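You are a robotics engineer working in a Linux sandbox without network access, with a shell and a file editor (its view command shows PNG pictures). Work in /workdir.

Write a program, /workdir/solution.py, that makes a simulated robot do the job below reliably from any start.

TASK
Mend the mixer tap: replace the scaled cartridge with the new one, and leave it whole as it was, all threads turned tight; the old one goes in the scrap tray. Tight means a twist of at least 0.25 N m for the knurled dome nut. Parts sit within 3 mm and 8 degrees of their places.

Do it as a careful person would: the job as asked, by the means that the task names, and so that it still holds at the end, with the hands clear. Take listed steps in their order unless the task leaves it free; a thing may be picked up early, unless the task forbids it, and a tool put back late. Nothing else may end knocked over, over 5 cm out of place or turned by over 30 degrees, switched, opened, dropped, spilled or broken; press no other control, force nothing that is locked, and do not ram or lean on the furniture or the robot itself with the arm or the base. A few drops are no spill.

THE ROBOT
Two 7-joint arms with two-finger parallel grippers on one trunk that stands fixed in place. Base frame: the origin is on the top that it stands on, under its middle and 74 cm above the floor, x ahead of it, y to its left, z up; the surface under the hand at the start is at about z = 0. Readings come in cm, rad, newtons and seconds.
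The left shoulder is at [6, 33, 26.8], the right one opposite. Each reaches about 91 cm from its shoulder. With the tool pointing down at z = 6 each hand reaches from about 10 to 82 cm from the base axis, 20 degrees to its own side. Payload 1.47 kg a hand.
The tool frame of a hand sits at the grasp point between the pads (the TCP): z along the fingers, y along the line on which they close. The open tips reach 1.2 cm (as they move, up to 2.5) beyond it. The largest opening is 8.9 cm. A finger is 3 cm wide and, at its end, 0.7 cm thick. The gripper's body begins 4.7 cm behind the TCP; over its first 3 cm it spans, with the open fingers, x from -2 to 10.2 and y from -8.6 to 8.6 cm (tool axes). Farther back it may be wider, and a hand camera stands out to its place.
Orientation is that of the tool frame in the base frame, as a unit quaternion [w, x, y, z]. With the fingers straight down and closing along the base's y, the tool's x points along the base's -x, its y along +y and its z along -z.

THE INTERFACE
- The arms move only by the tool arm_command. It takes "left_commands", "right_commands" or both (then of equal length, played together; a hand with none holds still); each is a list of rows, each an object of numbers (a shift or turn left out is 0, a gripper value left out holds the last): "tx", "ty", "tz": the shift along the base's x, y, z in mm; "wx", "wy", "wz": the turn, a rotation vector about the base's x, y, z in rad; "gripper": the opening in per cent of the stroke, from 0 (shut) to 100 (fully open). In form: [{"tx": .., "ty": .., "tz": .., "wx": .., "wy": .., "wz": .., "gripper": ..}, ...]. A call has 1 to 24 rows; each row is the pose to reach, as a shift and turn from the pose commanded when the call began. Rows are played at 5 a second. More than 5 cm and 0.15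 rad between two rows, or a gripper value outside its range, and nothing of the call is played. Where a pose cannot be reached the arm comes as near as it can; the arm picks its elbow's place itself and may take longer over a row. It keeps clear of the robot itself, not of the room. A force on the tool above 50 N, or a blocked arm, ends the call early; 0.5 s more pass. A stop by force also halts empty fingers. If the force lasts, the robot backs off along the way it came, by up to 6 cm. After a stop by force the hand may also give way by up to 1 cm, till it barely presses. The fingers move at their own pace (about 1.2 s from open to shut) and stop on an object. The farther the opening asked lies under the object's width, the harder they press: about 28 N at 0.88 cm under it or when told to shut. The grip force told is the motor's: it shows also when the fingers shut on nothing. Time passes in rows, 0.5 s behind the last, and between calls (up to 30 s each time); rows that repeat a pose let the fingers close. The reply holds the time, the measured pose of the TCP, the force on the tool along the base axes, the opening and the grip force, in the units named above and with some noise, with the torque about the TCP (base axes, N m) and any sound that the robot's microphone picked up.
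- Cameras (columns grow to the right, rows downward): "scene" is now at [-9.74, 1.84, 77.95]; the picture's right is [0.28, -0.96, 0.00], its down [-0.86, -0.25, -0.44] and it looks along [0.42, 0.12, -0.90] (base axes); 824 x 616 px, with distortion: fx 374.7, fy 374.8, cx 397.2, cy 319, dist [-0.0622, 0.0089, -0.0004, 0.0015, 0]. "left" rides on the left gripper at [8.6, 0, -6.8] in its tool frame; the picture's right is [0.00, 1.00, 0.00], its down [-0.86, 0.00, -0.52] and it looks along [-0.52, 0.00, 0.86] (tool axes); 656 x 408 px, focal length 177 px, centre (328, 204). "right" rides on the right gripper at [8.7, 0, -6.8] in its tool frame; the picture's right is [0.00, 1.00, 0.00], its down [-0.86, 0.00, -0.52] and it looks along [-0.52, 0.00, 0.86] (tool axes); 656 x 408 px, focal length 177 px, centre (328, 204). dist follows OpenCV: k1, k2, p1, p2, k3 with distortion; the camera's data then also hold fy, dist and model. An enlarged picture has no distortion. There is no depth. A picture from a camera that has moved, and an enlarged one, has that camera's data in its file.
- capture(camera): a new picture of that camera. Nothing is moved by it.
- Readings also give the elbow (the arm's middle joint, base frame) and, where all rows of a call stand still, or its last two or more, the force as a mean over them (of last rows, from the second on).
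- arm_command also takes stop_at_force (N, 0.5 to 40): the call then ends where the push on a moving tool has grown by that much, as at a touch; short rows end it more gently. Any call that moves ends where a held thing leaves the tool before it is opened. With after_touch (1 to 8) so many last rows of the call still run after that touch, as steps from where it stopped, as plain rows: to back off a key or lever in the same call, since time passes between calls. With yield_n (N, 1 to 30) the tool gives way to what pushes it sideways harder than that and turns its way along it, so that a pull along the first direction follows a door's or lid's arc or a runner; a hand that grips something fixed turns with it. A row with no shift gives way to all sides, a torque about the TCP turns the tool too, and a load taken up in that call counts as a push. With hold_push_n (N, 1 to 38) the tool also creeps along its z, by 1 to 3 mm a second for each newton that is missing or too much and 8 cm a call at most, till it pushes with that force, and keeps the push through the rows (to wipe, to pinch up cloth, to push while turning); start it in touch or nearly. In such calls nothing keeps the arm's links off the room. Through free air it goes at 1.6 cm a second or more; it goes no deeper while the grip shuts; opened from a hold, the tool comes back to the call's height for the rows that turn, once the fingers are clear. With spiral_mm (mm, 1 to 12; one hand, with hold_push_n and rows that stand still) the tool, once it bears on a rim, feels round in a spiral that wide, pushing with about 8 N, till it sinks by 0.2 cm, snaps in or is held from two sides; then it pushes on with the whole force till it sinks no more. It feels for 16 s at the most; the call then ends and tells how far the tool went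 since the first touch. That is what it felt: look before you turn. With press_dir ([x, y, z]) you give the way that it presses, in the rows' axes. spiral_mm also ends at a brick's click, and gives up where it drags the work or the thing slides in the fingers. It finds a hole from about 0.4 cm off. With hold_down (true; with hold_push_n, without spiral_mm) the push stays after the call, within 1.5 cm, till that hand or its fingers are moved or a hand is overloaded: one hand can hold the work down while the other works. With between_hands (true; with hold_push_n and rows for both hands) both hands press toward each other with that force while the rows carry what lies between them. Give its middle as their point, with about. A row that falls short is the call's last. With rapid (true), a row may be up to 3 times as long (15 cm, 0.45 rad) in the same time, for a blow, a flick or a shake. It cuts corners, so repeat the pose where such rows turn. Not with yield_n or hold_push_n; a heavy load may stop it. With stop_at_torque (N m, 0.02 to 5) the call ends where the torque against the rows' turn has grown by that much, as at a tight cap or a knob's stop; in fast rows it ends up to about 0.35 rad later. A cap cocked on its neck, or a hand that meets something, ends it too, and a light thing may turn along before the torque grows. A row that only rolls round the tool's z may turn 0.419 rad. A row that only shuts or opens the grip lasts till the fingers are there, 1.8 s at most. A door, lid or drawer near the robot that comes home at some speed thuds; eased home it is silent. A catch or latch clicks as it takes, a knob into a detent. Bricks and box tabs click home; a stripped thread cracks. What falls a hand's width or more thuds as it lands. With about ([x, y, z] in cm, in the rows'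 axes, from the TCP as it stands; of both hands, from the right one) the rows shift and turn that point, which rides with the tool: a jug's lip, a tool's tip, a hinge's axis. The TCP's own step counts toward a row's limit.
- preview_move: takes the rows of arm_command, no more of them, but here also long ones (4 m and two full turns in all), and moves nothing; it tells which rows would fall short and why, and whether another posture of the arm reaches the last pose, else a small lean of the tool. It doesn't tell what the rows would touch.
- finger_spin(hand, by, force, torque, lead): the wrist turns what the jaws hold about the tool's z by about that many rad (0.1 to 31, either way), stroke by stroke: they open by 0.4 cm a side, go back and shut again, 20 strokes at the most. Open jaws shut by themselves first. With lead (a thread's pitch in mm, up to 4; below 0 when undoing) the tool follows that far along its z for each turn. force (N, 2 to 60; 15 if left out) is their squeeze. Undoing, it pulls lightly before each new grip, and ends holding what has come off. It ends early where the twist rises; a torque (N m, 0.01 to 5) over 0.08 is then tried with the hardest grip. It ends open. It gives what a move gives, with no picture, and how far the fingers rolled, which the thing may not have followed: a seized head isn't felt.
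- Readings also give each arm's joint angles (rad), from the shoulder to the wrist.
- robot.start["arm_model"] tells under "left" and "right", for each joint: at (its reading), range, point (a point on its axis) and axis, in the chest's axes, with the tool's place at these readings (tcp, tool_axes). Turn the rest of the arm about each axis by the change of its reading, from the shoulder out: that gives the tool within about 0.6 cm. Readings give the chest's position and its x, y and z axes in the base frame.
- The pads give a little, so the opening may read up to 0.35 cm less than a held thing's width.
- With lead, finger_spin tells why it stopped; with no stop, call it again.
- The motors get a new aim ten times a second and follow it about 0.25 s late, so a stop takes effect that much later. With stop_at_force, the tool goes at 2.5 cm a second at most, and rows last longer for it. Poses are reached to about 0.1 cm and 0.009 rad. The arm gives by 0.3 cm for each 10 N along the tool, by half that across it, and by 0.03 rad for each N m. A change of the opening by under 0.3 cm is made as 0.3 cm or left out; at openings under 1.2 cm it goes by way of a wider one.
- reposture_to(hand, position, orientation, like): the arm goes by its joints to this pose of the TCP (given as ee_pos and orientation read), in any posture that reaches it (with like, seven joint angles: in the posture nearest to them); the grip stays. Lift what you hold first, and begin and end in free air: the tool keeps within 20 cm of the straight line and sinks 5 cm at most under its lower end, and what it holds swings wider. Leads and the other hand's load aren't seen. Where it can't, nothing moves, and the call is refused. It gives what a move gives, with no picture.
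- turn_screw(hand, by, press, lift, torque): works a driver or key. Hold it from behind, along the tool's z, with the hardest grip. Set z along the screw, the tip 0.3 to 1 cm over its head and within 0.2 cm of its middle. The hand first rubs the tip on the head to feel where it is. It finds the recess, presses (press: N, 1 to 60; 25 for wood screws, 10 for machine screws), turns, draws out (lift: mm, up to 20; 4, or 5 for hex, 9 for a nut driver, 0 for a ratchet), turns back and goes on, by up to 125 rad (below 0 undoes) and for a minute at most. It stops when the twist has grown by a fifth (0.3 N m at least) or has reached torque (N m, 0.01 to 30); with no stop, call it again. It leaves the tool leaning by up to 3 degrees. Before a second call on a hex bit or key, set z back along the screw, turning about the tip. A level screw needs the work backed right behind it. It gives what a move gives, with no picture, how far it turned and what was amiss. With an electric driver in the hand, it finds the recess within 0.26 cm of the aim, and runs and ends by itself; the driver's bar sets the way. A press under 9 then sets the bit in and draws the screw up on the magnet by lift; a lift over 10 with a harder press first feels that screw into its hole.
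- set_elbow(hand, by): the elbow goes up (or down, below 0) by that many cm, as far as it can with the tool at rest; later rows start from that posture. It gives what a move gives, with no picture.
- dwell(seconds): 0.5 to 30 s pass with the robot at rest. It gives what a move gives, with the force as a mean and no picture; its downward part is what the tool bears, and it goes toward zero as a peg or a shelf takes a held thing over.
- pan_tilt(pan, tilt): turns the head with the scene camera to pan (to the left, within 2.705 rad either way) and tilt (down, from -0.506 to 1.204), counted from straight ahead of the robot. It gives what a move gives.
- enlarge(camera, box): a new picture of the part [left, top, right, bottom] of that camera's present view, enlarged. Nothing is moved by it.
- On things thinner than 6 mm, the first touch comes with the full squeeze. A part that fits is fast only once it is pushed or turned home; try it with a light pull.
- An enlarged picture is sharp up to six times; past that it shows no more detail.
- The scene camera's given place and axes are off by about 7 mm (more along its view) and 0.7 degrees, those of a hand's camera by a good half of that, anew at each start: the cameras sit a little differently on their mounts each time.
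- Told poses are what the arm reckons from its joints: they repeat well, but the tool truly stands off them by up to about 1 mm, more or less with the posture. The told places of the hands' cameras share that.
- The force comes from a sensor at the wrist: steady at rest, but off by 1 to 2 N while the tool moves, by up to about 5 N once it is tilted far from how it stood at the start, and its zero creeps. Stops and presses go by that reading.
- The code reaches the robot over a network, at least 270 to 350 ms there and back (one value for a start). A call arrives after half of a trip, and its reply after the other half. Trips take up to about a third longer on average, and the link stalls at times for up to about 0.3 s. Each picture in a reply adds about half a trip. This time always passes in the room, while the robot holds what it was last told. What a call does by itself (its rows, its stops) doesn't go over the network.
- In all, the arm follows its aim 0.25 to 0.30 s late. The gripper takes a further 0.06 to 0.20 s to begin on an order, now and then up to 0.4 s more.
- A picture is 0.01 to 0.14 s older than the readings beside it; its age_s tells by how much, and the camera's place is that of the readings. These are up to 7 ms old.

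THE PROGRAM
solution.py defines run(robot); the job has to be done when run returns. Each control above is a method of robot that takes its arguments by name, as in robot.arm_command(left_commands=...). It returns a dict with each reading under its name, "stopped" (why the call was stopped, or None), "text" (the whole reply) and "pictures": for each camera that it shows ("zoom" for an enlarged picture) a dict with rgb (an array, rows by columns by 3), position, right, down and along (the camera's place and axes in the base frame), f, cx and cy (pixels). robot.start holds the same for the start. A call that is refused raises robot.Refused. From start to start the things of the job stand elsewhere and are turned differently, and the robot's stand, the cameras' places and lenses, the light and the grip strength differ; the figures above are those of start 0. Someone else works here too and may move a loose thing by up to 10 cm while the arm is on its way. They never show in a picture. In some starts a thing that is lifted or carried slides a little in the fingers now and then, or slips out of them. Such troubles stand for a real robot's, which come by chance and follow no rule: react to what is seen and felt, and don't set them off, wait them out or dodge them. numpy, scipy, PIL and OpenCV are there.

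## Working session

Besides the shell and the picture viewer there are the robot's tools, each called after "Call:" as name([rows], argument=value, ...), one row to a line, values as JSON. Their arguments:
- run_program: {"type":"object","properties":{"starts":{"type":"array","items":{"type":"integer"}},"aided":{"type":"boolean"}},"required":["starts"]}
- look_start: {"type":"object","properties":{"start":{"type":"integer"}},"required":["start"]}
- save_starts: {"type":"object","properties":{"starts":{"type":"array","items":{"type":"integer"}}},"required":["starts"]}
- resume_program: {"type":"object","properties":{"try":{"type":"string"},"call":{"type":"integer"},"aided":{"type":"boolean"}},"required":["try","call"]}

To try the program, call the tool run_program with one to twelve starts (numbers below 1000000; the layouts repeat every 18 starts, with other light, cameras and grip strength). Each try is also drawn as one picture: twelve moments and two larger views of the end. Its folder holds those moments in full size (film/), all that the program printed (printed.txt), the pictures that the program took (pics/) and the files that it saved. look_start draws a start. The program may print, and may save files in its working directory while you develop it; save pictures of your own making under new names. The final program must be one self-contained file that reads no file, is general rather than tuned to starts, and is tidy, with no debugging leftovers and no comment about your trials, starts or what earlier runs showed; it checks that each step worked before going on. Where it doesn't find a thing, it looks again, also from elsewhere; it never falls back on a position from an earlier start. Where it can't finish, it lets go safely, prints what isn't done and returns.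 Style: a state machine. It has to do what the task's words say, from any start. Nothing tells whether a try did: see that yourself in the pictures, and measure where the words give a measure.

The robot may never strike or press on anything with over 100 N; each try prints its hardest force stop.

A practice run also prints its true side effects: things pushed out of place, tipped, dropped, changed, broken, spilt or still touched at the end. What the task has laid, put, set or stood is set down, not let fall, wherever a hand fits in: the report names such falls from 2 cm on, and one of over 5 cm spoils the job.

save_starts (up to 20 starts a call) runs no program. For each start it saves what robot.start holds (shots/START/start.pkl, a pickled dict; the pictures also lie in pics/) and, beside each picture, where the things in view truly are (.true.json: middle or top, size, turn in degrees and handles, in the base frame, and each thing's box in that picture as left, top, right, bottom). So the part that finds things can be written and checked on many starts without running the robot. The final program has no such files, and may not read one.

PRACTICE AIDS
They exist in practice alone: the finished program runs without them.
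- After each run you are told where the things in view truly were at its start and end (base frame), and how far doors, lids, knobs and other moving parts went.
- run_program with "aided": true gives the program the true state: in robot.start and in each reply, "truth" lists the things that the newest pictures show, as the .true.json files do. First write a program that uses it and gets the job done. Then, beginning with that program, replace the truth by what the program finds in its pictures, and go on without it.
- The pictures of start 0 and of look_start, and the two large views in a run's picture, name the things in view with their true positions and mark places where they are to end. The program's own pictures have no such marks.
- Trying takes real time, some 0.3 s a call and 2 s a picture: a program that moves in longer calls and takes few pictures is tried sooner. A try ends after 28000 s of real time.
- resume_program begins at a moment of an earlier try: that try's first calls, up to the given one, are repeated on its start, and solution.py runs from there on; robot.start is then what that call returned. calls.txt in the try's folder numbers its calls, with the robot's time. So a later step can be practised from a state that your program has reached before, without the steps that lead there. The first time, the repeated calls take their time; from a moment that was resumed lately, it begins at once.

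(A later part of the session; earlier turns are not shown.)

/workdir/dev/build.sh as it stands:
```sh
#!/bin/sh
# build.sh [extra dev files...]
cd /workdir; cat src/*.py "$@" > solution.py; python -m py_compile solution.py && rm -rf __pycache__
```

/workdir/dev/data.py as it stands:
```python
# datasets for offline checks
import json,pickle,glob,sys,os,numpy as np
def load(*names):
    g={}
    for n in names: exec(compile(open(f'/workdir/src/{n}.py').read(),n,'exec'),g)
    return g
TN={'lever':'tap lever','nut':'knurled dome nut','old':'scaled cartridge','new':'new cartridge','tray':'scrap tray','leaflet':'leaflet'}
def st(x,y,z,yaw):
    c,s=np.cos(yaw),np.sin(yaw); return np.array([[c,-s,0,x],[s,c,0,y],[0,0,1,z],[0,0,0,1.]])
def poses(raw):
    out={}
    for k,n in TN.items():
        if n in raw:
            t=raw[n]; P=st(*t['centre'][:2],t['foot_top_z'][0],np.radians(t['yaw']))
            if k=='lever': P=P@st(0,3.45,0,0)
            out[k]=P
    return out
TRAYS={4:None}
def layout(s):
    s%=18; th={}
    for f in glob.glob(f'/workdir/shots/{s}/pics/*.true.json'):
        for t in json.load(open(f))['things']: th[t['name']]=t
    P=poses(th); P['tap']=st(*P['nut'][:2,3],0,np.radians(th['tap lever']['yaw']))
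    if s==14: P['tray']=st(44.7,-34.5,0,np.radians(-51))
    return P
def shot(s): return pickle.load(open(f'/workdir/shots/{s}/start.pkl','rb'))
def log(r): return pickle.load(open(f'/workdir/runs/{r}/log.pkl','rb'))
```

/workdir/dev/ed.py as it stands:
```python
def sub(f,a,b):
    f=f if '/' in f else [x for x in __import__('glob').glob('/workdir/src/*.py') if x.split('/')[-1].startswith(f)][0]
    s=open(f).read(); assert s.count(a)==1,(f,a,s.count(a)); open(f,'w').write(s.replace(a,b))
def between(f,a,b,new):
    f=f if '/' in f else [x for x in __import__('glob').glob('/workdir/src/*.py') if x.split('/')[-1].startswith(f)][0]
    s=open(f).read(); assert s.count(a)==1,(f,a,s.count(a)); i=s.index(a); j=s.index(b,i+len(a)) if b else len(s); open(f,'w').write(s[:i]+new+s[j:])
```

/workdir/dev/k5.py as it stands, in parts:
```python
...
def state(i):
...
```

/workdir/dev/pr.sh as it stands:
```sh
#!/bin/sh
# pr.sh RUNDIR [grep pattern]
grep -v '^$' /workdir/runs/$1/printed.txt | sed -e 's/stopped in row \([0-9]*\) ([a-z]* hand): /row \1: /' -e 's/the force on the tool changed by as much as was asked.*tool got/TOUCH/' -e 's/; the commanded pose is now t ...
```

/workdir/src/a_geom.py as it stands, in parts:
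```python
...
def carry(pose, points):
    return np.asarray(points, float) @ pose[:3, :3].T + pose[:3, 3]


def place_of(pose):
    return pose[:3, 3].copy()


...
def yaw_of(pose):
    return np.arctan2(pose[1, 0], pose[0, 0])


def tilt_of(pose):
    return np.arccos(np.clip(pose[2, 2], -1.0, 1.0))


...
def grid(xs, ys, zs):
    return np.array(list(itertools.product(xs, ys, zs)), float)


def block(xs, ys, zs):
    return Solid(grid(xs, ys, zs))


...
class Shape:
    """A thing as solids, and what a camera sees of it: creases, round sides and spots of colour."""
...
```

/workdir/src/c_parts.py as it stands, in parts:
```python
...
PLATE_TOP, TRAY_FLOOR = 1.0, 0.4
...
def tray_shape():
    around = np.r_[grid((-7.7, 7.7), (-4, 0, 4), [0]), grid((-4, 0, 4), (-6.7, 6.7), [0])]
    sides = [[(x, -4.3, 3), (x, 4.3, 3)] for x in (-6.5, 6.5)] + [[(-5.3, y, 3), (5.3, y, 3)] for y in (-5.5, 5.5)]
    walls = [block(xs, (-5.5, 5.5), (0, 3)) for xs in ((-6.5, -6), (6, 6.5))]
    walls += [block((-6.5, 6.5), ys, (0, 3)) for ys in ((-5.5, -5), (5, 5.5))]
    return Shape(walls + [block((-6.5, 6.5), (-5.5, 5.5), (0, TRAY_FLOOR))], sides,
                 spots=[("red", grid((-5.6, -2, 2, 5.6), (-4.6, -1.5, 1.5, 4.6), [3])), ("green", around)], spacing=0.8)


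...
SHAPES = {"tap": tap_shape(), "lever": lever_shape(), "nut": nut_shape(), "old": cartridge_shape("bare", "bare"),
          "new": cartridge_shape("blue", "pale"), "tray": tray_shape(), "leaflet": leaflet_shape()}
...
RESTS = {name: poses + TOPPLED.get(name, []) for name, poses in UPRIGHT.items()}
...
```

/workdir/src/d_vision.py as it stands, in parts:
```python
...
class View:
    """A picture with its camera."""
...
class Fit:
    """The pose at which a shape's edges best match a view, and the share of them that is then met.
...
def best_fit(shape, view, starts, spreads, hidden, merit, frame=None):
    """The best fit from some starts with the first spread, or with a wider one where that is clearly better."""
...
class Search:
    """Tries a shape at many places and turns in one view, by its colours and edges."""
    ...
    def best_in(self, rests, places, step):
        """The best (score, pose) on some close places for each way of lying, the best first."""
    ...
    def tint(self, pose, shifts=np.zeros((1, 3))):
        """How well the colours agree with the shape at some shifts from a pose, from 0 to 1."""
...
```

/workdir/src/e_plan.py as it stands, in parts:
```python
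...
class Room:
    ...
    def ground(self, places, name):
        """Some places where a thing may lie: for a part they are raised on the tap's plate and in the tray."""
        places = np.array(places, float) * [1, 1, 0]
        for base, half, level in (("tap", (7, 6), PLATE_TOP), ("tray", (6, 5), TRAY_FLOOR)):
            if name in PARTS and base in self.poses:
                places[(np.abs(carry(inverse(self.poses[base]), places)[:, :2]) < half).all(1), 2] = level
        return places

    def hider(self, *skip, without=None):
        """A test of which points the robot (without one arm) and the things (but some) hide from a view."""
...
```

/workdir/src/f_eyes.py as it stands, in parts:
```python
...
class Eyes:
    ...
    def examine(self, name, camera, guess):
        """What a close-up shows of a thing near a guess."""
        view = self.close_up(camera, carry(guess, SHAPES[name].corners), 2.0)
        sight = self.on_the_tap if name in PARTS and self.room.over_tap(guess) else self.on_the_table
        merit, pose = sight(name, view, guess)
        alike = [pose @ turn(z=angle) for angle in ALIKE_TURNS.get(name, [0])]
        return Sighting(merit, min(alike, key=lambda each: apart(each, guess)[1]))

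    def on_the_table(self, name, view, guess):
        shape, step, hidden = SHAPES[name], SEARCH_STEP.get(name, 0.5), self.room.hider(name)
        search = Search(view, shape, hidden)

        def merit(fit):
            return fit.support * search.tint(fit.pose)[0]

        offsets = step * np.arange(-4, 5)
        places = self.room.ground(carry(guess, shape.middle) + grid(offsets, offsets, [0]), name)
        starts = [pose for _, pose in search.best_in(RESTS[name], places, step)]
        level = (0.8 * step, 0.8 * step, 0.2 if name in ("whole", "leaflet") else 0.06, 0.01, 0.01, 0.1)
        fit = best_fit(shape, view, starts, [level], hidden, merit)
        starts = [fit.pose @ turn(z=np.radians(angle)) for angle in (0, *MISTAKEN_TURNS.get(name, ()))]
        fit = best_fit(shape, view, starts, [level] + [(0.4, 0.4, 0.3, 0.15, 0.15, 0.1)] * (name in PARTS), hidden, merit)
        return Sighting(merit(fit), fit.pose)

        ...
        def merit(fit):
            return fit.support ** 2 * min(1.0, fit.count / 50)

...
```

```bash
cd /workdir; ls runs | tail -30; cat dev/k5.py; for r in runs/022_*; do echo $r; dev/pr.sh $(basename $r) 'examine tray' ; done 2>/dev/null | head -80
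```

```text
013_start3
014_start0
014_start10
014_start12
014_start5
015_start12
016_start5
017_start0
018_start0
018_start1
018_start15
018_start16
019_start5
020_start5
021_start0
021_start13
021_start17
021_start2
022_start0
022_start10
022_start11
022_start12
022_start14
022_start23
022_start3
022_start4
022_start6
022_start7
022_start8
022_start9
# k5.py RUN idx.. : draws the examined sighting at these log indexes
from vis import *
import replay
L=replay.logof(sys.argv[1]); S=pickle.load(open(glob.glob(f'/workdir/runs/{sys.argv[1]}*/seen.pkl')[0],'rb'))
def state(i):
    kind,n,args,poses,held,corr,pics=max((s for s in S if s[1]<i and s[0]!='seek'),key=lambda s:s[1])
    l,room,eyes=world(replay.unpack(L[0][2])); l.now=[e[2] for e in L[:n] if 'left_ee_pos' in e[2]][-1]
    room.poses=dict(poses); eyes.corrections=dict(corr)
    for a in room.arms: a.held,h=held[a.side]; a.hold=h and Grip(*h)
    for c in CAMERAS: room.mat.add(View(replay.unpack(L[0][2])['pictures'][c]))
    l.call=lambda name,**k: replay.unpack(L[i-1][2])
    l.pictures={c:replay.unpack([e[2] for e in L[:i] if c in e[2]['pictures']][-1])['pictures'][c] for c in CAMERAS}
    return kind,args,room,eyes,list(replay.unpack(L[i-1][2])['pictures'].values())[0]
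if __name__=='__main__':
    ims=[]
    for i in map(int,sys.argv[2:]):
        kind,args,room,eyes,pic=state(i)
        if kind=='examine':
            n,c,g=args; s=eyes.examine(n,c,g); v=View(pic,eyes.corrections[c]); print(i,n,c,s.merit,place_of(s.pose))
            ims.append(draw(v,[(n,s.pose)]+[(k,p) for k,p in room.poses.items() if k=='leaflet'],room.hider(n,'leaflet'),text=f'{i} {n} {c} {s.merit:.2f}'))
        else:
            arm=eyes.arms[args[0]]; ok=eyes.measure_load(arm); v=View(pic,eyes.corrections[arm.side]); ims.append(draw(v,[(arm.held,arm.load_pose)],room.hider(arm.held),text=f'{i} load {ok}'))
    sheet(ims,min(3,len(ims)),w=620)
runs/022_start0
[5 t0]   examine tray left merit 0.94 at [ 19.36 -10.37   0.  ] yaw 114 tilt 0 | err [ 0.45  0.03 -0.03] -1deg truetilt 0 BAD
runs/022_start10
[4 t0]   examine tray right merit 0.80 at [ 23.85 -11.85  -0.01] yaw 40 tilt 0 | err [-0.44  0.16 -0.04] 0deg truetilt 0 BAD
[136 t238]   examine tray right merit 0.78 at [ 24.46 -11.93  -0.05] yaw 40 tilt 0 | err [ 0.16  0.07 -0.06] 0deg truetilt 0
[140 t241]   examine tray right merit 0.82 at [ 24.48 -11.93  -0.04] yaw 40 tilt 0 | err [ 0.18  0.07 -0.05] 0deg truetilt 0
[362 t639]   examine tray right merit 0.85 at [ 24.27 -12.04  -0.03] yaw 40 tilt 0 | err [-0.03 -0.05 -0.07] 0deg truetilt 0
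runs/022_start11
[5 t0]   examine tray left merit 0.99 at [ 55.51 -34.82  -0.02] yaw 152 tilt 1 | err [ 0.5  -0.93 -0.09] -0deg truetilt 0 BAD
[185 t339]   examine tray right merit 0.61 at [ 55.08 -33.95  -0.  ] yaw 152 tilt 0 | err [ 0.08 -0.05 -0.  ] -0deg truetilt 0
[189 t342]   examine tray right merit 0.55 at [ 55.05 -33.92  -0.01] yaw 152 tilt 0 | err [ 0.05 -0.02 -0.01] -0deg truetilt 0
[368 t683]   examine tray right merit 0.47 at [ 55.11 -33.7   -0.03] yaw 152 tilt 0 | err [ 0.1  0.2 -0.1] -0deg truetilt 0
runs/022_start12
[4 t0]   examine tray right merit 0.76 at [ 21.37 -37.99  -0.  ] yaw 76 tilt 0 | err [ 0.58  0.72 -0.03] 1deg truetilt 0 BAD
[148 t286]   examine tray right merit 0.52 at [ 20.75 -38.65  -0.08] yaw 75 tilt 0 | err [-0.06  0.05 -0.11] 0deg truetilt 0
[152 t289]   examine tray right merit 0.48 at [ 20.72 -38.61  -0.05] yaw 75 tilt 0 | err [-0.08  0.09 -0.07] 0deg truetilt 0
[335 t637]   examine tray right merit 0.99 at [ 20.8  -38.64  -0.07] yaw 75 tilt 1 | err [-0.02  0.06 -0.14] 0deg truetilt 0
runs/022_start14
[4 t0]   examine tray left merit 0.96 at [ 44.21 -35.1   -0.02] yaw 129 tilt 1
[143 t251]   examine tray right merit 0.65 at [ 44.65 -34.36  -0.02] yaw 129 tilt 0 | err [-0.05  0.14 -0.05] 0deg truetilt 0
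[147 t254]   examine tray right merit 0.87 at [ 44.74 -34.3   -0.05] yaw 129 tilt 0 | err [ 0.04  0.21 -0.09] -0deg truetilt 0
runs/022_start23
[4 t0]   examine tray right merit 0.99 at [ 17.56 -47.77   0.  ] yaw 89 tilt 0
[132 t239]   examine tray right merit 0.69 at [ 17.48 -47.84  -0.  ] yaw 88 tilt 0 | err [ 0.28  0.06 -0.01] 0deg truetilt 0
[303 t568]   examine tray right merit 0.88 at [ 17.52 -47.91   0.01] yaw 89 tilt 1 | err [ 0.34  0.   -0.11] 1deg truetilt 0 BAD
runs/022_start3
[4 t0]   examine tray right merit 0.98 at [ 29.08 -14.09  -0.06] yaw 94 tilt 1 | err [-0.12 -0.21 -0.16] 1deg truetilt 0
[137 t232]   examine tray right merit 0.95 at [ 29.36 -13.83  -0.06] yaw 93 tilt 0 | err [ 0.15  0.07 -0.09] 0deg truetilt 0
[315 t557]   examine tray right merit 0.70 at [ 29.1  -13.74  -0.01] yaw 93 tilt 0 | err [-0.11  0.16 -0.04] 0deg truetilt 0
runs/022_start4
[4 t0]   examine tray scene merit 1.00 at [17.9  -8.08 -0.01] yaw 43 tilt 0
[157 t273]   examine tray left merit 0.54 at [17.69 -7.74 -0.05] yaw 43 tilt 0 | err [-0.01 -0.04 -0.07] 0deg truetilt 0
[361 t660]   examine tray left merit 0.70 at [17.73 -7.83 -0.03] yaw 43 tilt 0 | err [ 0.02 -0.12 -0.09] 0deg truetilt 0
runs/022_start6
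[4 t0]   examine tray left merit 0.99 at [ 49.35 -26.83  -0.  ] yaw 113 tilt 1 | err [-0.44 -0.25 -0.09] 0deg truetilt 0 BAD
[145 t265]   examine tray right merit 0.98 at [ 50.   -26.49  -0.06] yaw 113 tilt 0 | err [ 0.2   0.11 -0.08] -0deg truetilt 0
[151 t270]   examine tray right merit 0.97 at [ 50.06 -26.46  -0.04] yaw 113 tilt 0 | err [ 0.26  0.15 -0.08] -0deg truetilt 0
[318 t591]   examine tray right merit 0.61 at [ 49.71 -26.59  -0.04] yaw 113 tilt 0 | err [-0.1   0.01 -0.08] -0deg truetilt 0
runs/022_start7
[4 t0]   examine tray left merit 0.74 at [22.99 -0.81 -0.01] yaw 160 tilt 0 | err [-0.71 -0.31 -0.06] -0deg truetilt 0 BAD
[131 t231]   examine tray left merit 0.65 at [23.67 -0.41 -0.01] yaw 160 tilt 0 | err [-0.03  0.09 -0.03] -0deg truetilt 0
[135 t235]   examine tray left merit 0.64 at [23.68 -0.34 -0.01] yaw 160 tilt 0 | err [-0.03  0.16 -0.02] 0deg truetilt 0
[308 t558]   examine tray left merit 0.90 at [23.85 -0.75  0.04] yaw 160 tilt 0 | err [ 0.16 -0.26 -0.02] 0deg truetilt 0
runs/022_start8
[4 t0]   examine tray right merit 1.00 at [24.61 -1.67  0.02] yaw 129 tilt 0 | err [-0.49  0.53  0.01] -0deg truetilt 0 BAD
[128 t230]   examine tray left merit 0.70 at [25.18 -2.22 -0.05] yaw 129 tilt 0 | err [ 0.08 -0.02 -0.06] 0deg truetilt 0
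[132 t234]   examine tray left merit 0.78 at [25.23 -2.26 -0.04] yaw 129 tilt 0 | err [ 0.13 -0.06 -0.06] 0deg truetilt 0
[332 t616]   examine tray left merit 0.60 at [25.04 -2.06 -0.04] yaw 129 tilt 0 | err [-0.06  0.15 -0.1 ] 0deg truetilt 0
runs/022_start9
[4 t0]   examine tray left merit 0.94 at [ 47.46 -52.28  -0.04] yaw 124 tilt 1
[131 t228]   examine tray right merit 0.57 at [ 47.28 -52.3   -0.  ] yaw 124 tilt 0 | err [-0.12 -0.2  -0.01] 0deg truetilt 0
[315 t566]   examine tray right merit 0.59 at [ 47.42 -52.14  -0.04] yaw 124 tilt 1 | err [ 0.01 -0.03 -0.12] 0deg truetilt 0
```

```bash
cd /workdir; dev/pr.sh 022_start14 | sed -n 1,140p | grep -v stroke | cut -c1-180 | tail -70
```

```text
[193 t319]     right stopped: row 8: TOUCH p [26.88, -15.53, 16.62] F [0.2, 0.4, 0.2] w 0.99
[193 t319]   lowered new to [ 26.84 -15.48   7.7 ] left 1.93
[209 t343]   pressed to [ 26.9  -15.56  14.64]
[212 t346]   examine new right merit 0.74 at [ 26.95 -15.54   7.76] yaw 46 tilt 1 | err [ 0.03 -0.02  0.04] -0deg truetilt 0
[212 t346] == fit_nut cpu 24
[217 t354]   examine nut right merit 0.88 at [20.   -4.9   0.03] yaw 90 tilt 0 | err [ 0.   -0.    0.03] -0deg truetilt 0
[220 t361]  right took nut lean 0 roll -1.4 w 5.19 square True
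[226 t369]   load nut seen True at [ 26.89 -15.51  15.57] yaw 151 tilt 0 | err [-0.02 -0.01 -0.04] 0deg truetilt 1
[229 t376]     right stopped: row 18: TOUCH p [26.84, -15.56, 12.81] F [0.8, 1.3, -2.7] w 5.19
[229 t376]   lowered nut to [ 26.84 -15.48   9.6 ] left 0.53
[232 t379]   examine nut right merit 0.78 at [ 26.85 -15.48  10.23] yaw 150 tilt 0 | err [-0.05  0.02  0.03] -0deg truetilt 0
[232 t379] == tighten_nut cpu 25
[239 t390]  right took nut lean 0 roll 0.1 w 5.19 square True
[286 t533]     right stopped: row 5: the torque grew by the amount asked p [26.86, -15.51, 12.23] F [-0.9, 0.7, 0.0] w 5.25
[292 t540]   examine nut right merit 0.89 at [ 26.84 -15.47   9.67] yaw 90 tilt 0 | err [-0.06  0.03  0.07] -0deg truetilt 0
The dome nut withstands 0.52 N m.
[292 t540] == fit_lever cpu 25
[298 t549]   examine lever right merit 0.35 at [21.33 12.85  2.68] yaw 162 tilt 175 | err [1.71 4.67 2.6 ] 0deg truetilt 22 BAD
[302 t549]   examine lever right merit 0.74 at [17.66  1.62  3.12] yaw -18 tilt 178 | err [-0.15  0.2   2.09] -180deg truetilt 22 BAD
[302 t549]   seek lever merit 0.74
[306 t562]   examine lever right merit 0.70 at [17.66  1.64  2.68] yaw -18 tilt 175 | err [-0.08  0.41  2.59] 180deg truetilt 22 BAD
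[310 t572]   examine lever right merit 0.28 at [17.43  1.84  2.69] yaw -23 tilt 176 | err [0.01 0.51 2.61] 175deg truetilt 22 BAD
[314 t572]   examine lever right merit 0.58 at [ 9.93 34.41  1.94] yaw 179 tilt 165 | err [-8.67 25.99  1.62] 17deg truetilt 22 BAD
[315 t572]   examine lever scene merit 0.88 at [16.17  0.94  1.12] yaw 163 tilt 20 | err [-1.57 -0.05  3.08] 1deg truetilt 22 BAD
[315 t572]   seek lever merit 0.88
[322 t593]   examine lever right merit 0.73 at [17.61  1.46  2.68] yaw -17 tilt 175 | err [-0.19  0.24  2.59] -179deg truetilt 22 BAD
[327 t603]   examine lever right merit 0.28 at [17.77  1.26  2.67] yaw -18 tilt 176 | err [-0.02  0.03  2.59] -180deg truetilt 22 BAD
[331 t603]   examine lever scene merit 0.90 at [16.15  0.92  1.19] yaw 162 tilt 20 | err [-1.59 -0.07  3.13] 0deg truetilt 22 BAD
[331 t603]   seek lever merit 0.90
[338 t624]   examine lever right merit 0.71 at [17.64  1.63  2.69] yaw -18 tilt 175 | err [-0.15  0.41  2.6 ] -180deg truetilt 22 BAD
[343 t634]   examine lever right merit 0.41 at [17.97  1.2   0.32] yaw -164 tilt 9 | err [-1.28  0.05  2.64] 34deg truetilt 22 BAD
[347 t634]   examine lever right merit 0.38 at [21.59  1.11  2.23] yaw -25 tilt 99 | err [ 1.33 -0.18  2.62] 173deg truetilt 22 BAD
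[348 t634]   examine lever right merit 0.23 at [22.61 -1.28  2.68] yaw 15 tilt 175 | err [ 3.21 -2.47  2.59] -147deg truetilt 22 BAD
[349 t634]   examine lever left merit 0.61 at [17.07  1.31  3.1 ] yaw -22 tilt 173 | err [-0.77 -0.06  2.11] 176deg truetilt 22 BAD
[350 t634]   examine lever right merit 0.19 at [29.33  9.27  0.  ] yaw 51 tilt 0 | err [13.41  2.39  2.6 ] -111deg truetilt 22 BAD
[350 t634]   seek lever merit 0.61
[354 t652]   examine lever right merit 0.67 at [17.72  1.39  2.67] yaw -18 tilt 175 | err [-0.08  0.17  2.58] -180deg truetilt 22 BAD
[359 t663]   examine lever right merit 0.27 at [17.74  1.43  2.66] yaw -18 tilt 176 | err [-0.06  0.2   2.58] -180deg truetilt 22 BAD
[363 t663]   examine lever scene merit 0.92 at [16.09  0.83  1.3 ] yaw 162 tilt 22 | err [-1.6  -0.16  3.18] -0deg truetilt 22 BAD
[363 t663]   seek lever merit 0.92
[370 t683]   examine lever right merit 0.72 at [17.66  1.62  2.69] yaw -17 tilt 175 | err [-0.14  0.4   2.61] -179deg truetilt 22 BAD
[376 t694]   examine lever right merit 0.40 at [21.49  1.5   2.71] yaw 11 tilt 176 | err [2.37 0.34 2.63] -151deg truetilt 22 BAD
[380 t694]   examine lever right merit 0.42 at [17.98  1.25  0.26] yaw -167 tilt 8 | err [-1.13  0.13  2.6 ] 31deg truetilt 22 BAD
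[381 t694]   examine lever right merit 0.23 at [22.76 -1.46  2.66] yaw 15 tilt 175 | err [ 3.31 -2.65  2.57] -147deg truetilt 22 BAD
[382 t694]   examine lever left merit 0.64 at [17.15  1.18  2.96] yaw -25 tilt 162 | err [-0.99 -0.14  1.66] 173deg truetilt 22 BAD
[383 t694]   examine lever right merit 0.00 at [33.02  5.95  2.71] yaw -43 tilt 175 | err [16.8   3.94  2.63] 155deg truetilt 22 BAD
[383 t694]   seek lever merit 0.64
[388 t715]   examine lever right merit 0.58 at [17.1   1.68  2.69] yaw -22 tilt 175 | err [-0.41  0.39  2.6 ] 176deg truetilt 22 BAD
Setback in setting the lever on: the lever is not where it was seen.
[388 t715] == take_stock cpu 78
[388 t715] == fit_lever cpu 78
[393 t724]   examine lever right merit 0.32 at [17.72  1.5   2.65] yaw -17 tilt 176 | err [-0.09  0.27  2.55] -179deg truetilt 22 BAD
[397 t724]   examine lever right merit 0.25 at [10.72 29.28  1.95] yaw 131 tilt 90 | err [-8.35 28.26  2.62] -31deg truetilt 22 BAD
[398 t724]   examine lever scene merit 0.90 at [16.08  0.83  1.3 ] yaw 162 tilt 22 | err [-1.6  -0.16  3.18] -0deg truetilt 22 BAD
[398 t724]   seek lever merit 0.90
[405 t746]   examine lever right merit 0.72 at [17.57  1.42  2.68] yaw -18 tilt 175 | err [-0.22  0.2   2.59] -180deg truetilt 22 BAD
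[409 t755]   examine lever right merit 0.27 at [17.36  1.91  2.68] yaw -22 tilt 175 | err [-0.14  0.61  2.6 ] 176deg truetilt 22 BAD
[413 t755]   examine lever scene merit 0.91 at [16.14  0.92  1.19] yaw 162 tilt 20 | err [-1.59 -0.07  3.13] 0deg truetilt 22 BAD
[413 t755]   seek lever merit 0.91
[420 t775]   examine lever right merit 0.72 at [17.67  1.62  2.69] yaw -17 tilt 175 | err [-0.13  0.4   2.6 ] -179deg truetilt 22 BAD
[426 t786]   examine lever right merit 0.41 at [17.69  1.39  0.43] yaw -167 tilt 9 | err [-1.37  0.29  2.73] 31deg truetilt 22 BAD
[430 t786]   examine lever right merit 0.31 at [21.46  1.71  2.67] yaw 11 tilt 175 | err [2.36 0.56 2.59] -151deg truetilt 22 BAD
[431 t786]   examine lever left merit 0.66 at [17.14  1.21  2.92] yaw -25 tilt 162 | err [-0.89 -0.06  1.97] 173deg truetilt 22 BAD
[432 t786]   examine lever right merit 0.20 at [29.4   9.28 -0.03] yaw 53 tilt 0 | err [13.55  2.52  2.56] -109deg truetilt 22 BAD
[433 t786]   examine lever right merit 0.16 at [27.94  5.38  2.64] yaw -177 tilt 175 | err [ 9.24 -2.88  2.55] 21deg truetilt 22 BAD
[433 t786]   seek lever merit 0.66
[438 t807]   examine lever right merit 0.64 at [17.3   1.42  2.19] yaw -22 tilt 164 | err [-0.46  0.29  1.87] 176deg truetilt 22 BAD
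[443 t817]   examine lever right merit 0.39 at [21.4   0.93  1.85] yaw -94 tilt 90 | err [ 1.42 -0.22  2.56] 104deg truetilt 22 BAD
[447 t817]   examine lever right merit 0.28 at [21.19  0.36  1.89] yaw -96 tilt 90 | err [ 1.23 -0.74  2.59] 102deg truetilt 22 BAD
[448 t817]   examine lever right merit 0.20 at [ 32.4  -14.68   2.89] yaw -52 tilt 90 | err [ 10.25 -18.28   3.6 ] 146deg truetilt 22 BAD
```

```bash
cd /workdir/dev; python k5.py 022_start14 298 302 306 310 322 327; cp m.png m1.png; python k5.py 022_start11 185 189 368; cp m.png m2.png;  python k5.py 022_start12 148 152 335
```

```text
298 lever right 0.34903398 [21.33 12.85  2.68]
302 lever right 0.90591943 [17.52  1.15  0.68]
306 lever right 0.6971949 [17.66  1.64  2.68]
310 lever right 0.74587566 [17.52  1.03  0.72]
322 lever right 0.81831515 [17.49  1.2   0.75]
327 lever right 0.7400201 [17.51  1.01  0.72]
185 tray right 0.6062877 [ 55.08 -33.95  -0.  ]
189 tray right 0.5469872 [ 55.05 -33.92  -0.01]
368 tray right 0.46749833 [ 55.11 -33.7   -0.03]
148 tray right 0.5245707 [ 20.75 -38.65  -0.08]
152 tray right 0.48187587 [ 20.72 -38.61  -0.05]
335 tray right 0.98502254 [ 20.8  -38.64  -0.07]
```

View /workdir/dev/m1.png

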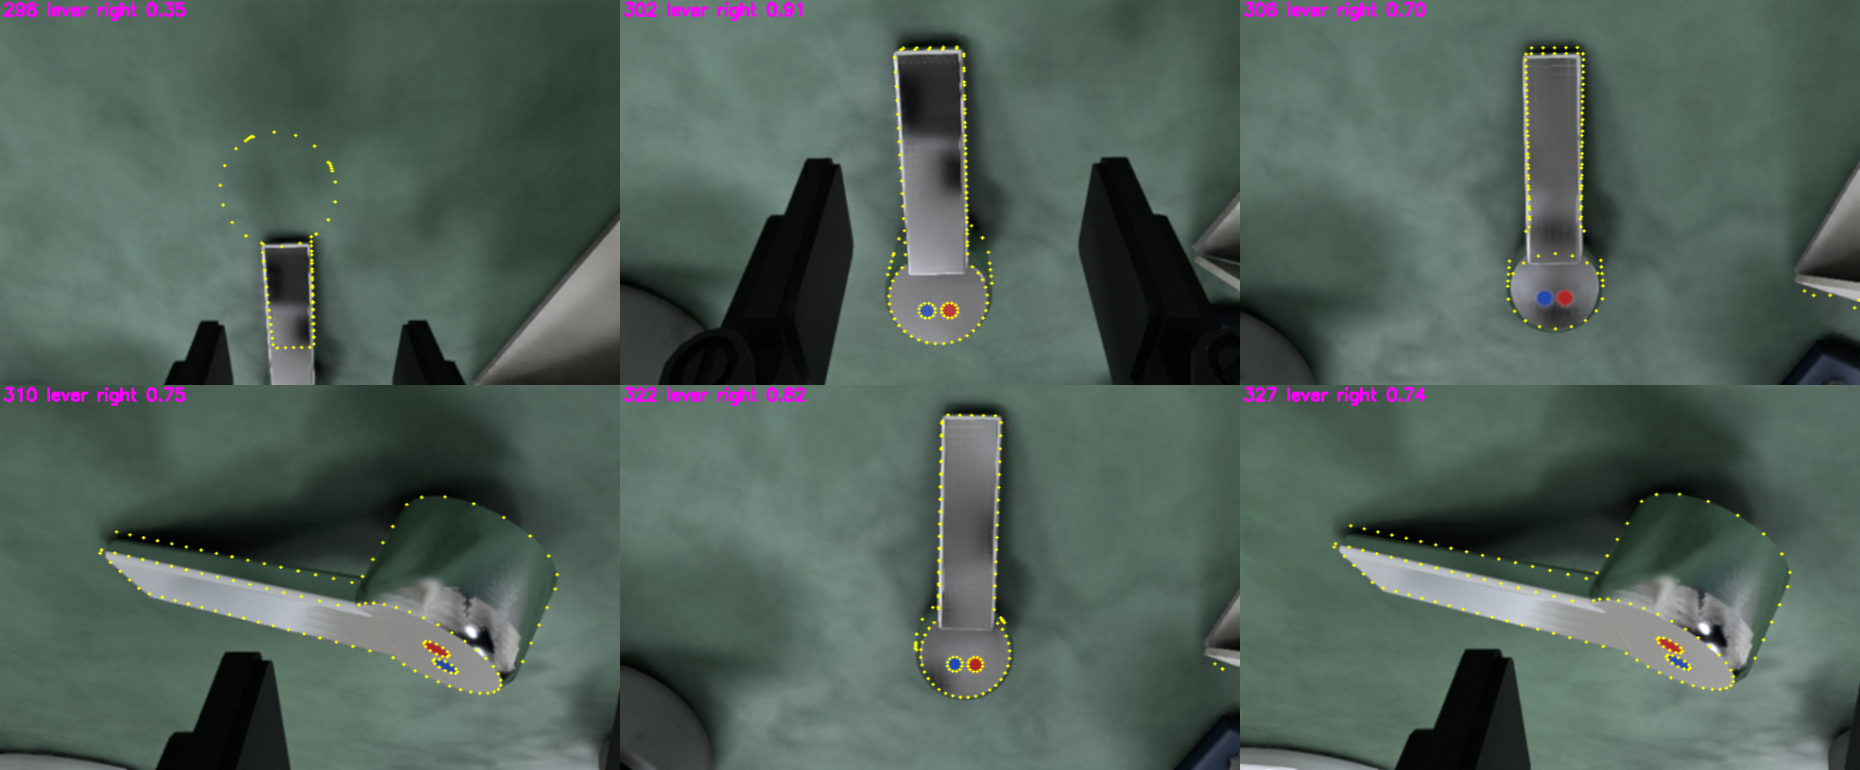

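View /workdir/dev/m2.png

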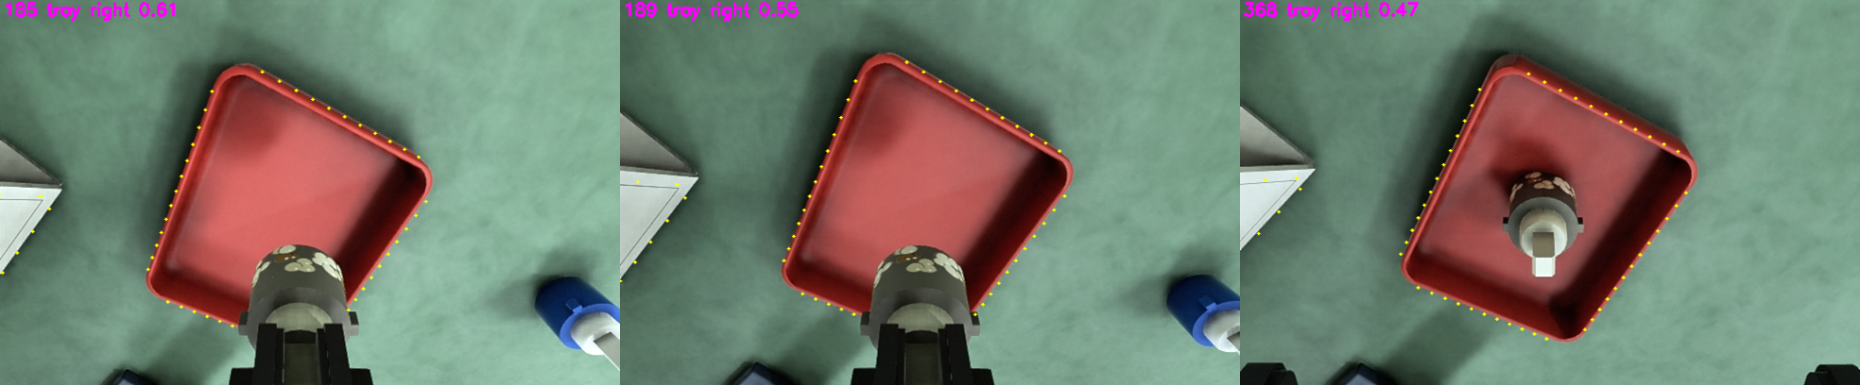

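```bash
cd /workdir/dev; cat vis.py | head -60; cat > t1.py <<'E'
from k5 import *
import k5, vis
kind,args,room,eyes,pic=state(int(sys.argv[2]))
n,c,g=args
view=View(pic,eyes.corrections[c]); shape=SHAPES[n]; hidden=room.hider(n)
search=Search(view,shape,hidden); step=.5
offsets = step * np.arange(-4, 5)
places = room.ground(carry(g, shape.middle) + grid(offsets, offsets, [0]), n)
for sc,p in search.best_in(RESTS[n],places,step):
    f=Fit(shape,view,p,(0.4,0.4,0.06,0.01,0.01,0.1),hidden)
    print(round(sc,2),place_of(p),np.degrees([yaw_of(p),tilt_of(p)]),'->',place_of(f.pose),f.support,search.tint(f.pose))
E
python t1.py 022_start14 306
```

```text
import sys,time; sys.path.insert(0,'/workdir/dev')
from data import *
globals().update(load(*[os.path.basename(f)[:-3] for f in sorted(glob.glob('/workdir/src/*.py'))]))
np.set_printoptions(precision=2,suppress=True,linewidth=190,legacy='1.25')
class StillLink:
    def __init__(s,start): s.now=start; s.pictures=dict(start['pictures']); s.sounds=[]
def world(start):
    l=StillLink(start); arms=[Arm(l,s) for s in ('right','left')]; room=Room(arms); return l,room,Eyes(l,room)
def draw(view,items,hidden=lambda v,p:np.zeros(len(p),bool),k=1.0,text=''):
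    im=cv2.resize(np.ascontiguousarray(view.rgb[...,::-1]),None,fx=k,fy=k,interpolation=cv2.INTER_CUBIC)
    for n,P in items:
        sh=SHAPES[n] if isinstance(n,str) else n
        p,t=sh.edges(carry(inverse(P),view.eye)); p=carry(P,p); t=t@P[:3,:3].T
        if not len(p): continue
        ok=~hidden(view,p)
        for u in view.project(p[ok]): cv2.circle(im,tuple(np.round(((u+.5)*k-.5)*16).astype(int).clip(-30000,30000)),int(16*1.2),(0,255,255),-1,cv2.LINE_AA,4)
    cv2.putText(im,text,(3,16),cv2.FONT_HERSHEY_SIMPLEX,0.6,(255,0,255),2)
    return im
def sheet(ims,cols,out='/workdir/dev/m.png',w=None):
    w=w or ims[0].shape[1]; ims=[cv2.resize(i,(w,int(w*i.shape[0]/i.shape[1])),interpolation=cv2.INTER_AREA) for i in ims]
    h=max(i.shape[0] for i in ims); ims=[np.pad(i,((0,h-i.shape[0]),(0,0),(0,0))) for i in ims]
    while len(ims)%cols: ims.append(np.zeros_like(ims[0]))
    cv2.imwrite(out,np.vstack([np.hstack(ims[k:k+cols]) for k in range(0,len(ims),cols)]))
def err(n,P,T):
    d=min((inverse(T)@P@turn(z=a) for a in ALIKE_TURNS.get(n,[0,np.pi] if n=='tray' else [0])),key=lambda d:np.linalg.norm(rotvec_of(d)))
    return f"{carry(P,SHAPES[n].middle)-carry(T,SHAPES[n].middle)}{np.degrees(rotvec_of(d)).round(0)}"
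0.75 [17.5   1.49  2.69] [-20.   175.42] -> [17.68  1.63  2.68] 0.8376807026587186 [0.84]
0.74 [17.41  1.25  0.72] [160.    22.23] -> [17.46  1.14  0.73] 0.8333959909331379 [0.82]
0.65 [21.44  8.42  1.89] [-110.   90.] -> [21.38  8.15  1.89] 0.5702088327309511 [0.72]
0.64 [17.54  1.61  0.  ] [160.   0.] -> [17.67  1.72  0.  ] 0.6677266260481983 [0.79]
```

```bash
cd /workdir/dev; cat > t2.py <<'E'
from k5 import *
import k5, vis, re, subprocess
def tray(hx,hy,z,inner=None):
    around = np.r_[grid((-7.7, 7.7), (-4, 0, 4), [0]), grid((-4, 0, 4), (-6.7, 6.7), [0])]
    sides = [[(x, -4.3, z), (x, 4.3, z)] for x in (-hx, hx)] + [[(-5.3, y, z), (5.3, y, z)] for y in (-hy, hy)]
    walls = [block(xs, (-hy, hy), (0, z)) for xs in ((-hx, -6), (6, hx))]
    walls += [block((-hx, hx), ys, (0, z)) for ys in ((-hy, -5), (5, hy))]
    return Shape(walls + [block((-hx, hx), (-hy, hy), (0, TRAY_FLOOR))], sides,
                 spots=[("red", grid((-5.6, -2, 2, 5.6), (-4.6, -1.5, 1.5, 4.6), [3])), ("green", around)], spacing=0.8)
out=[]
for i in map(int,sys.argv[2:]):
    kind,args,room,eyes,pic=state(i)
    n,c,g=args; s=eyes.examine(n,c,g); view=View(pic,eyes.corrections[c]); hidden=room.hider(n)
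    row=[]
    for d,z in ((0,3),(.1,3),(.15,3),(.2,3),(.1,2.9),(0,2.85),(0,2.7)):
        sh=tray(6.5-d,5.5-d,z)
        f=Fit(sh,view,s.pose,(.3,.3,.06,.01,.01,.05),hidden); row.append(f.support)
    print(sys.argv[1],i,np.array(row), Search(view,SHAPES['tray'],hidden).tint(s.pose))
E
(python t2.py 022_start11 185 189 368 & python t2.py 022_start12 148 152 335 & python t2.py 022_start4 157 361 & python t2.py 022_start9 131 315 & python t2.py 022_start3 137 315 & python t2.py 022_start6 145 318; wait)
```

```text
022_start4 157 [0.77 0.54 0.98 0.98 0.94 0.87 0.69] [0.85]
022_start4 361 [0.8  0.94 1.   0.94 0.99 0.74 0.7 ] [0.92]
022_start3 137 [0.95 0.77 0.79 0.79 0.8  0.95 0.83] [1.]
022_start3 315 [0.73 0.8  1.   1.   0.99 0.73 0.69] [0.96]
022_start9 131 [0.59 0.66 0.86 0.88 0.84 0.61 0.62] [0.97]
022_start9 315 [0.82 0.92 0.97 1.   0.88 0.94 0.81] [0.92]
022_start6 145 [0.99 0.88 1.   0.98 0.99 0.97 0.83] [1.]
022_start6 318 [0.72 0.89 1.   1.   1.   0.73 0.66] [0.85]
022_start12 148 [0.84 0.94 0.99 0.98 1.   0.55 1.  ] [0.78]
022_start12 152 [0.55 0.82 0.96 0.96 0.96 0.73 0.98] [0.84]
022_start12 335 [0.99 0.86 1.   0.85 0.99 0.79 0.72] [1.]
022_start11 185 [0.65 0.69 0.92 1.   0.89 0.66 0.64] [0.93]
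022_start11 189 [0.58 0.82 0.88 0.94 0.85 0.66 0.85] [0.91]
022_start11 368 [0.65 0.94 1.   1.   0.96 0.81 0.87] [0.83]
```

```bash
cd /workdir/dev; python - <<'E'
from ed import *
sub('c','''    sides = [[(x, -4.3, 3), (x, 4.3, 3)] for x in (-6.5, 6.5)] + [[(-5.3, y, 3), (5.3, y, 3)] for y in (-5.5, 5.5)]
    walls = [block(xs, (-5.5, 5.5), (0, 3)) for xs in ((-6.5, -6), (6, 6.5))]
    walls += [block((-6.5, 6.5), ys, (0, 3)) for ys in ((-5.5, -5), (5, 5.5))]
    return Shape(walls + [block((-6.5, 6.5), (-5.5, 5.5), (0, TRAY_FLOOR))], sides,''',
'''    xs, ys = (-6.32, 6.32), (-5.32, 5.32)
    sides = [[(x, -4.3, 3), (x, 4.3, 3)] for x in xs] + [[(-5.3, y, 3), (5.3, y, 3)] for y in ys]
    walls = [block((x, 0.93 * x), ys, (0, 3)) for x in xs] + [block(xs, (y, 0.92 * y), (0, 3)) for y in ys]
    return Shape(walls + [block(xs, ys, (0, TRAY_FLOOR))], sides,''')
sub('f','''        fit = best_fit(shape, view, starts, [level], hidden, merit)
''','''        fit = best_fit(shape, view, starts, [level], hidden, lambda each: merit(each) * each.count ** 0.25)
''')
E
python k5.py 022_start14 302 306 310 322 327 338 354; python k5.py 022_start11 185 189 368;  python k5.py 022_start12 148 152 335; cd ..; dev/build.sh dev/hooks.py
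```

```text
302 lever right 0.90591943 [17.52  1.15  0.68]
306 lever right 0.7238371 [17.49  1.19  0.74]
310 lever right 0.74587566 [17.52  1.03  0.72]
322 lever right 0.81831515 [17.49  1.2   0.75]
327 lever right 0.7400201 [17.51  1.01  0.72]
338 lever right 0.8161061 [17.48  1.21  0.74]
354 lever right 0.7767697 [17.51  1.17  0.74]
185 tray right 0.7830954 [ 55.17 -33.81  -0.  ]
189 tray right 0.862641 [ 55.01 -33.71   0.01]
368 tray right 0.8190212 [ 55.22 -33.84  -0.03]
148 tray right 0.8346365 [ 20.92 -38.57  -0.02]
152 tray right 0.7631586 [ 20.92 -38.56  -0.03]
335 tray right 1.0 [ 20.97 -38.55   0.02]
```

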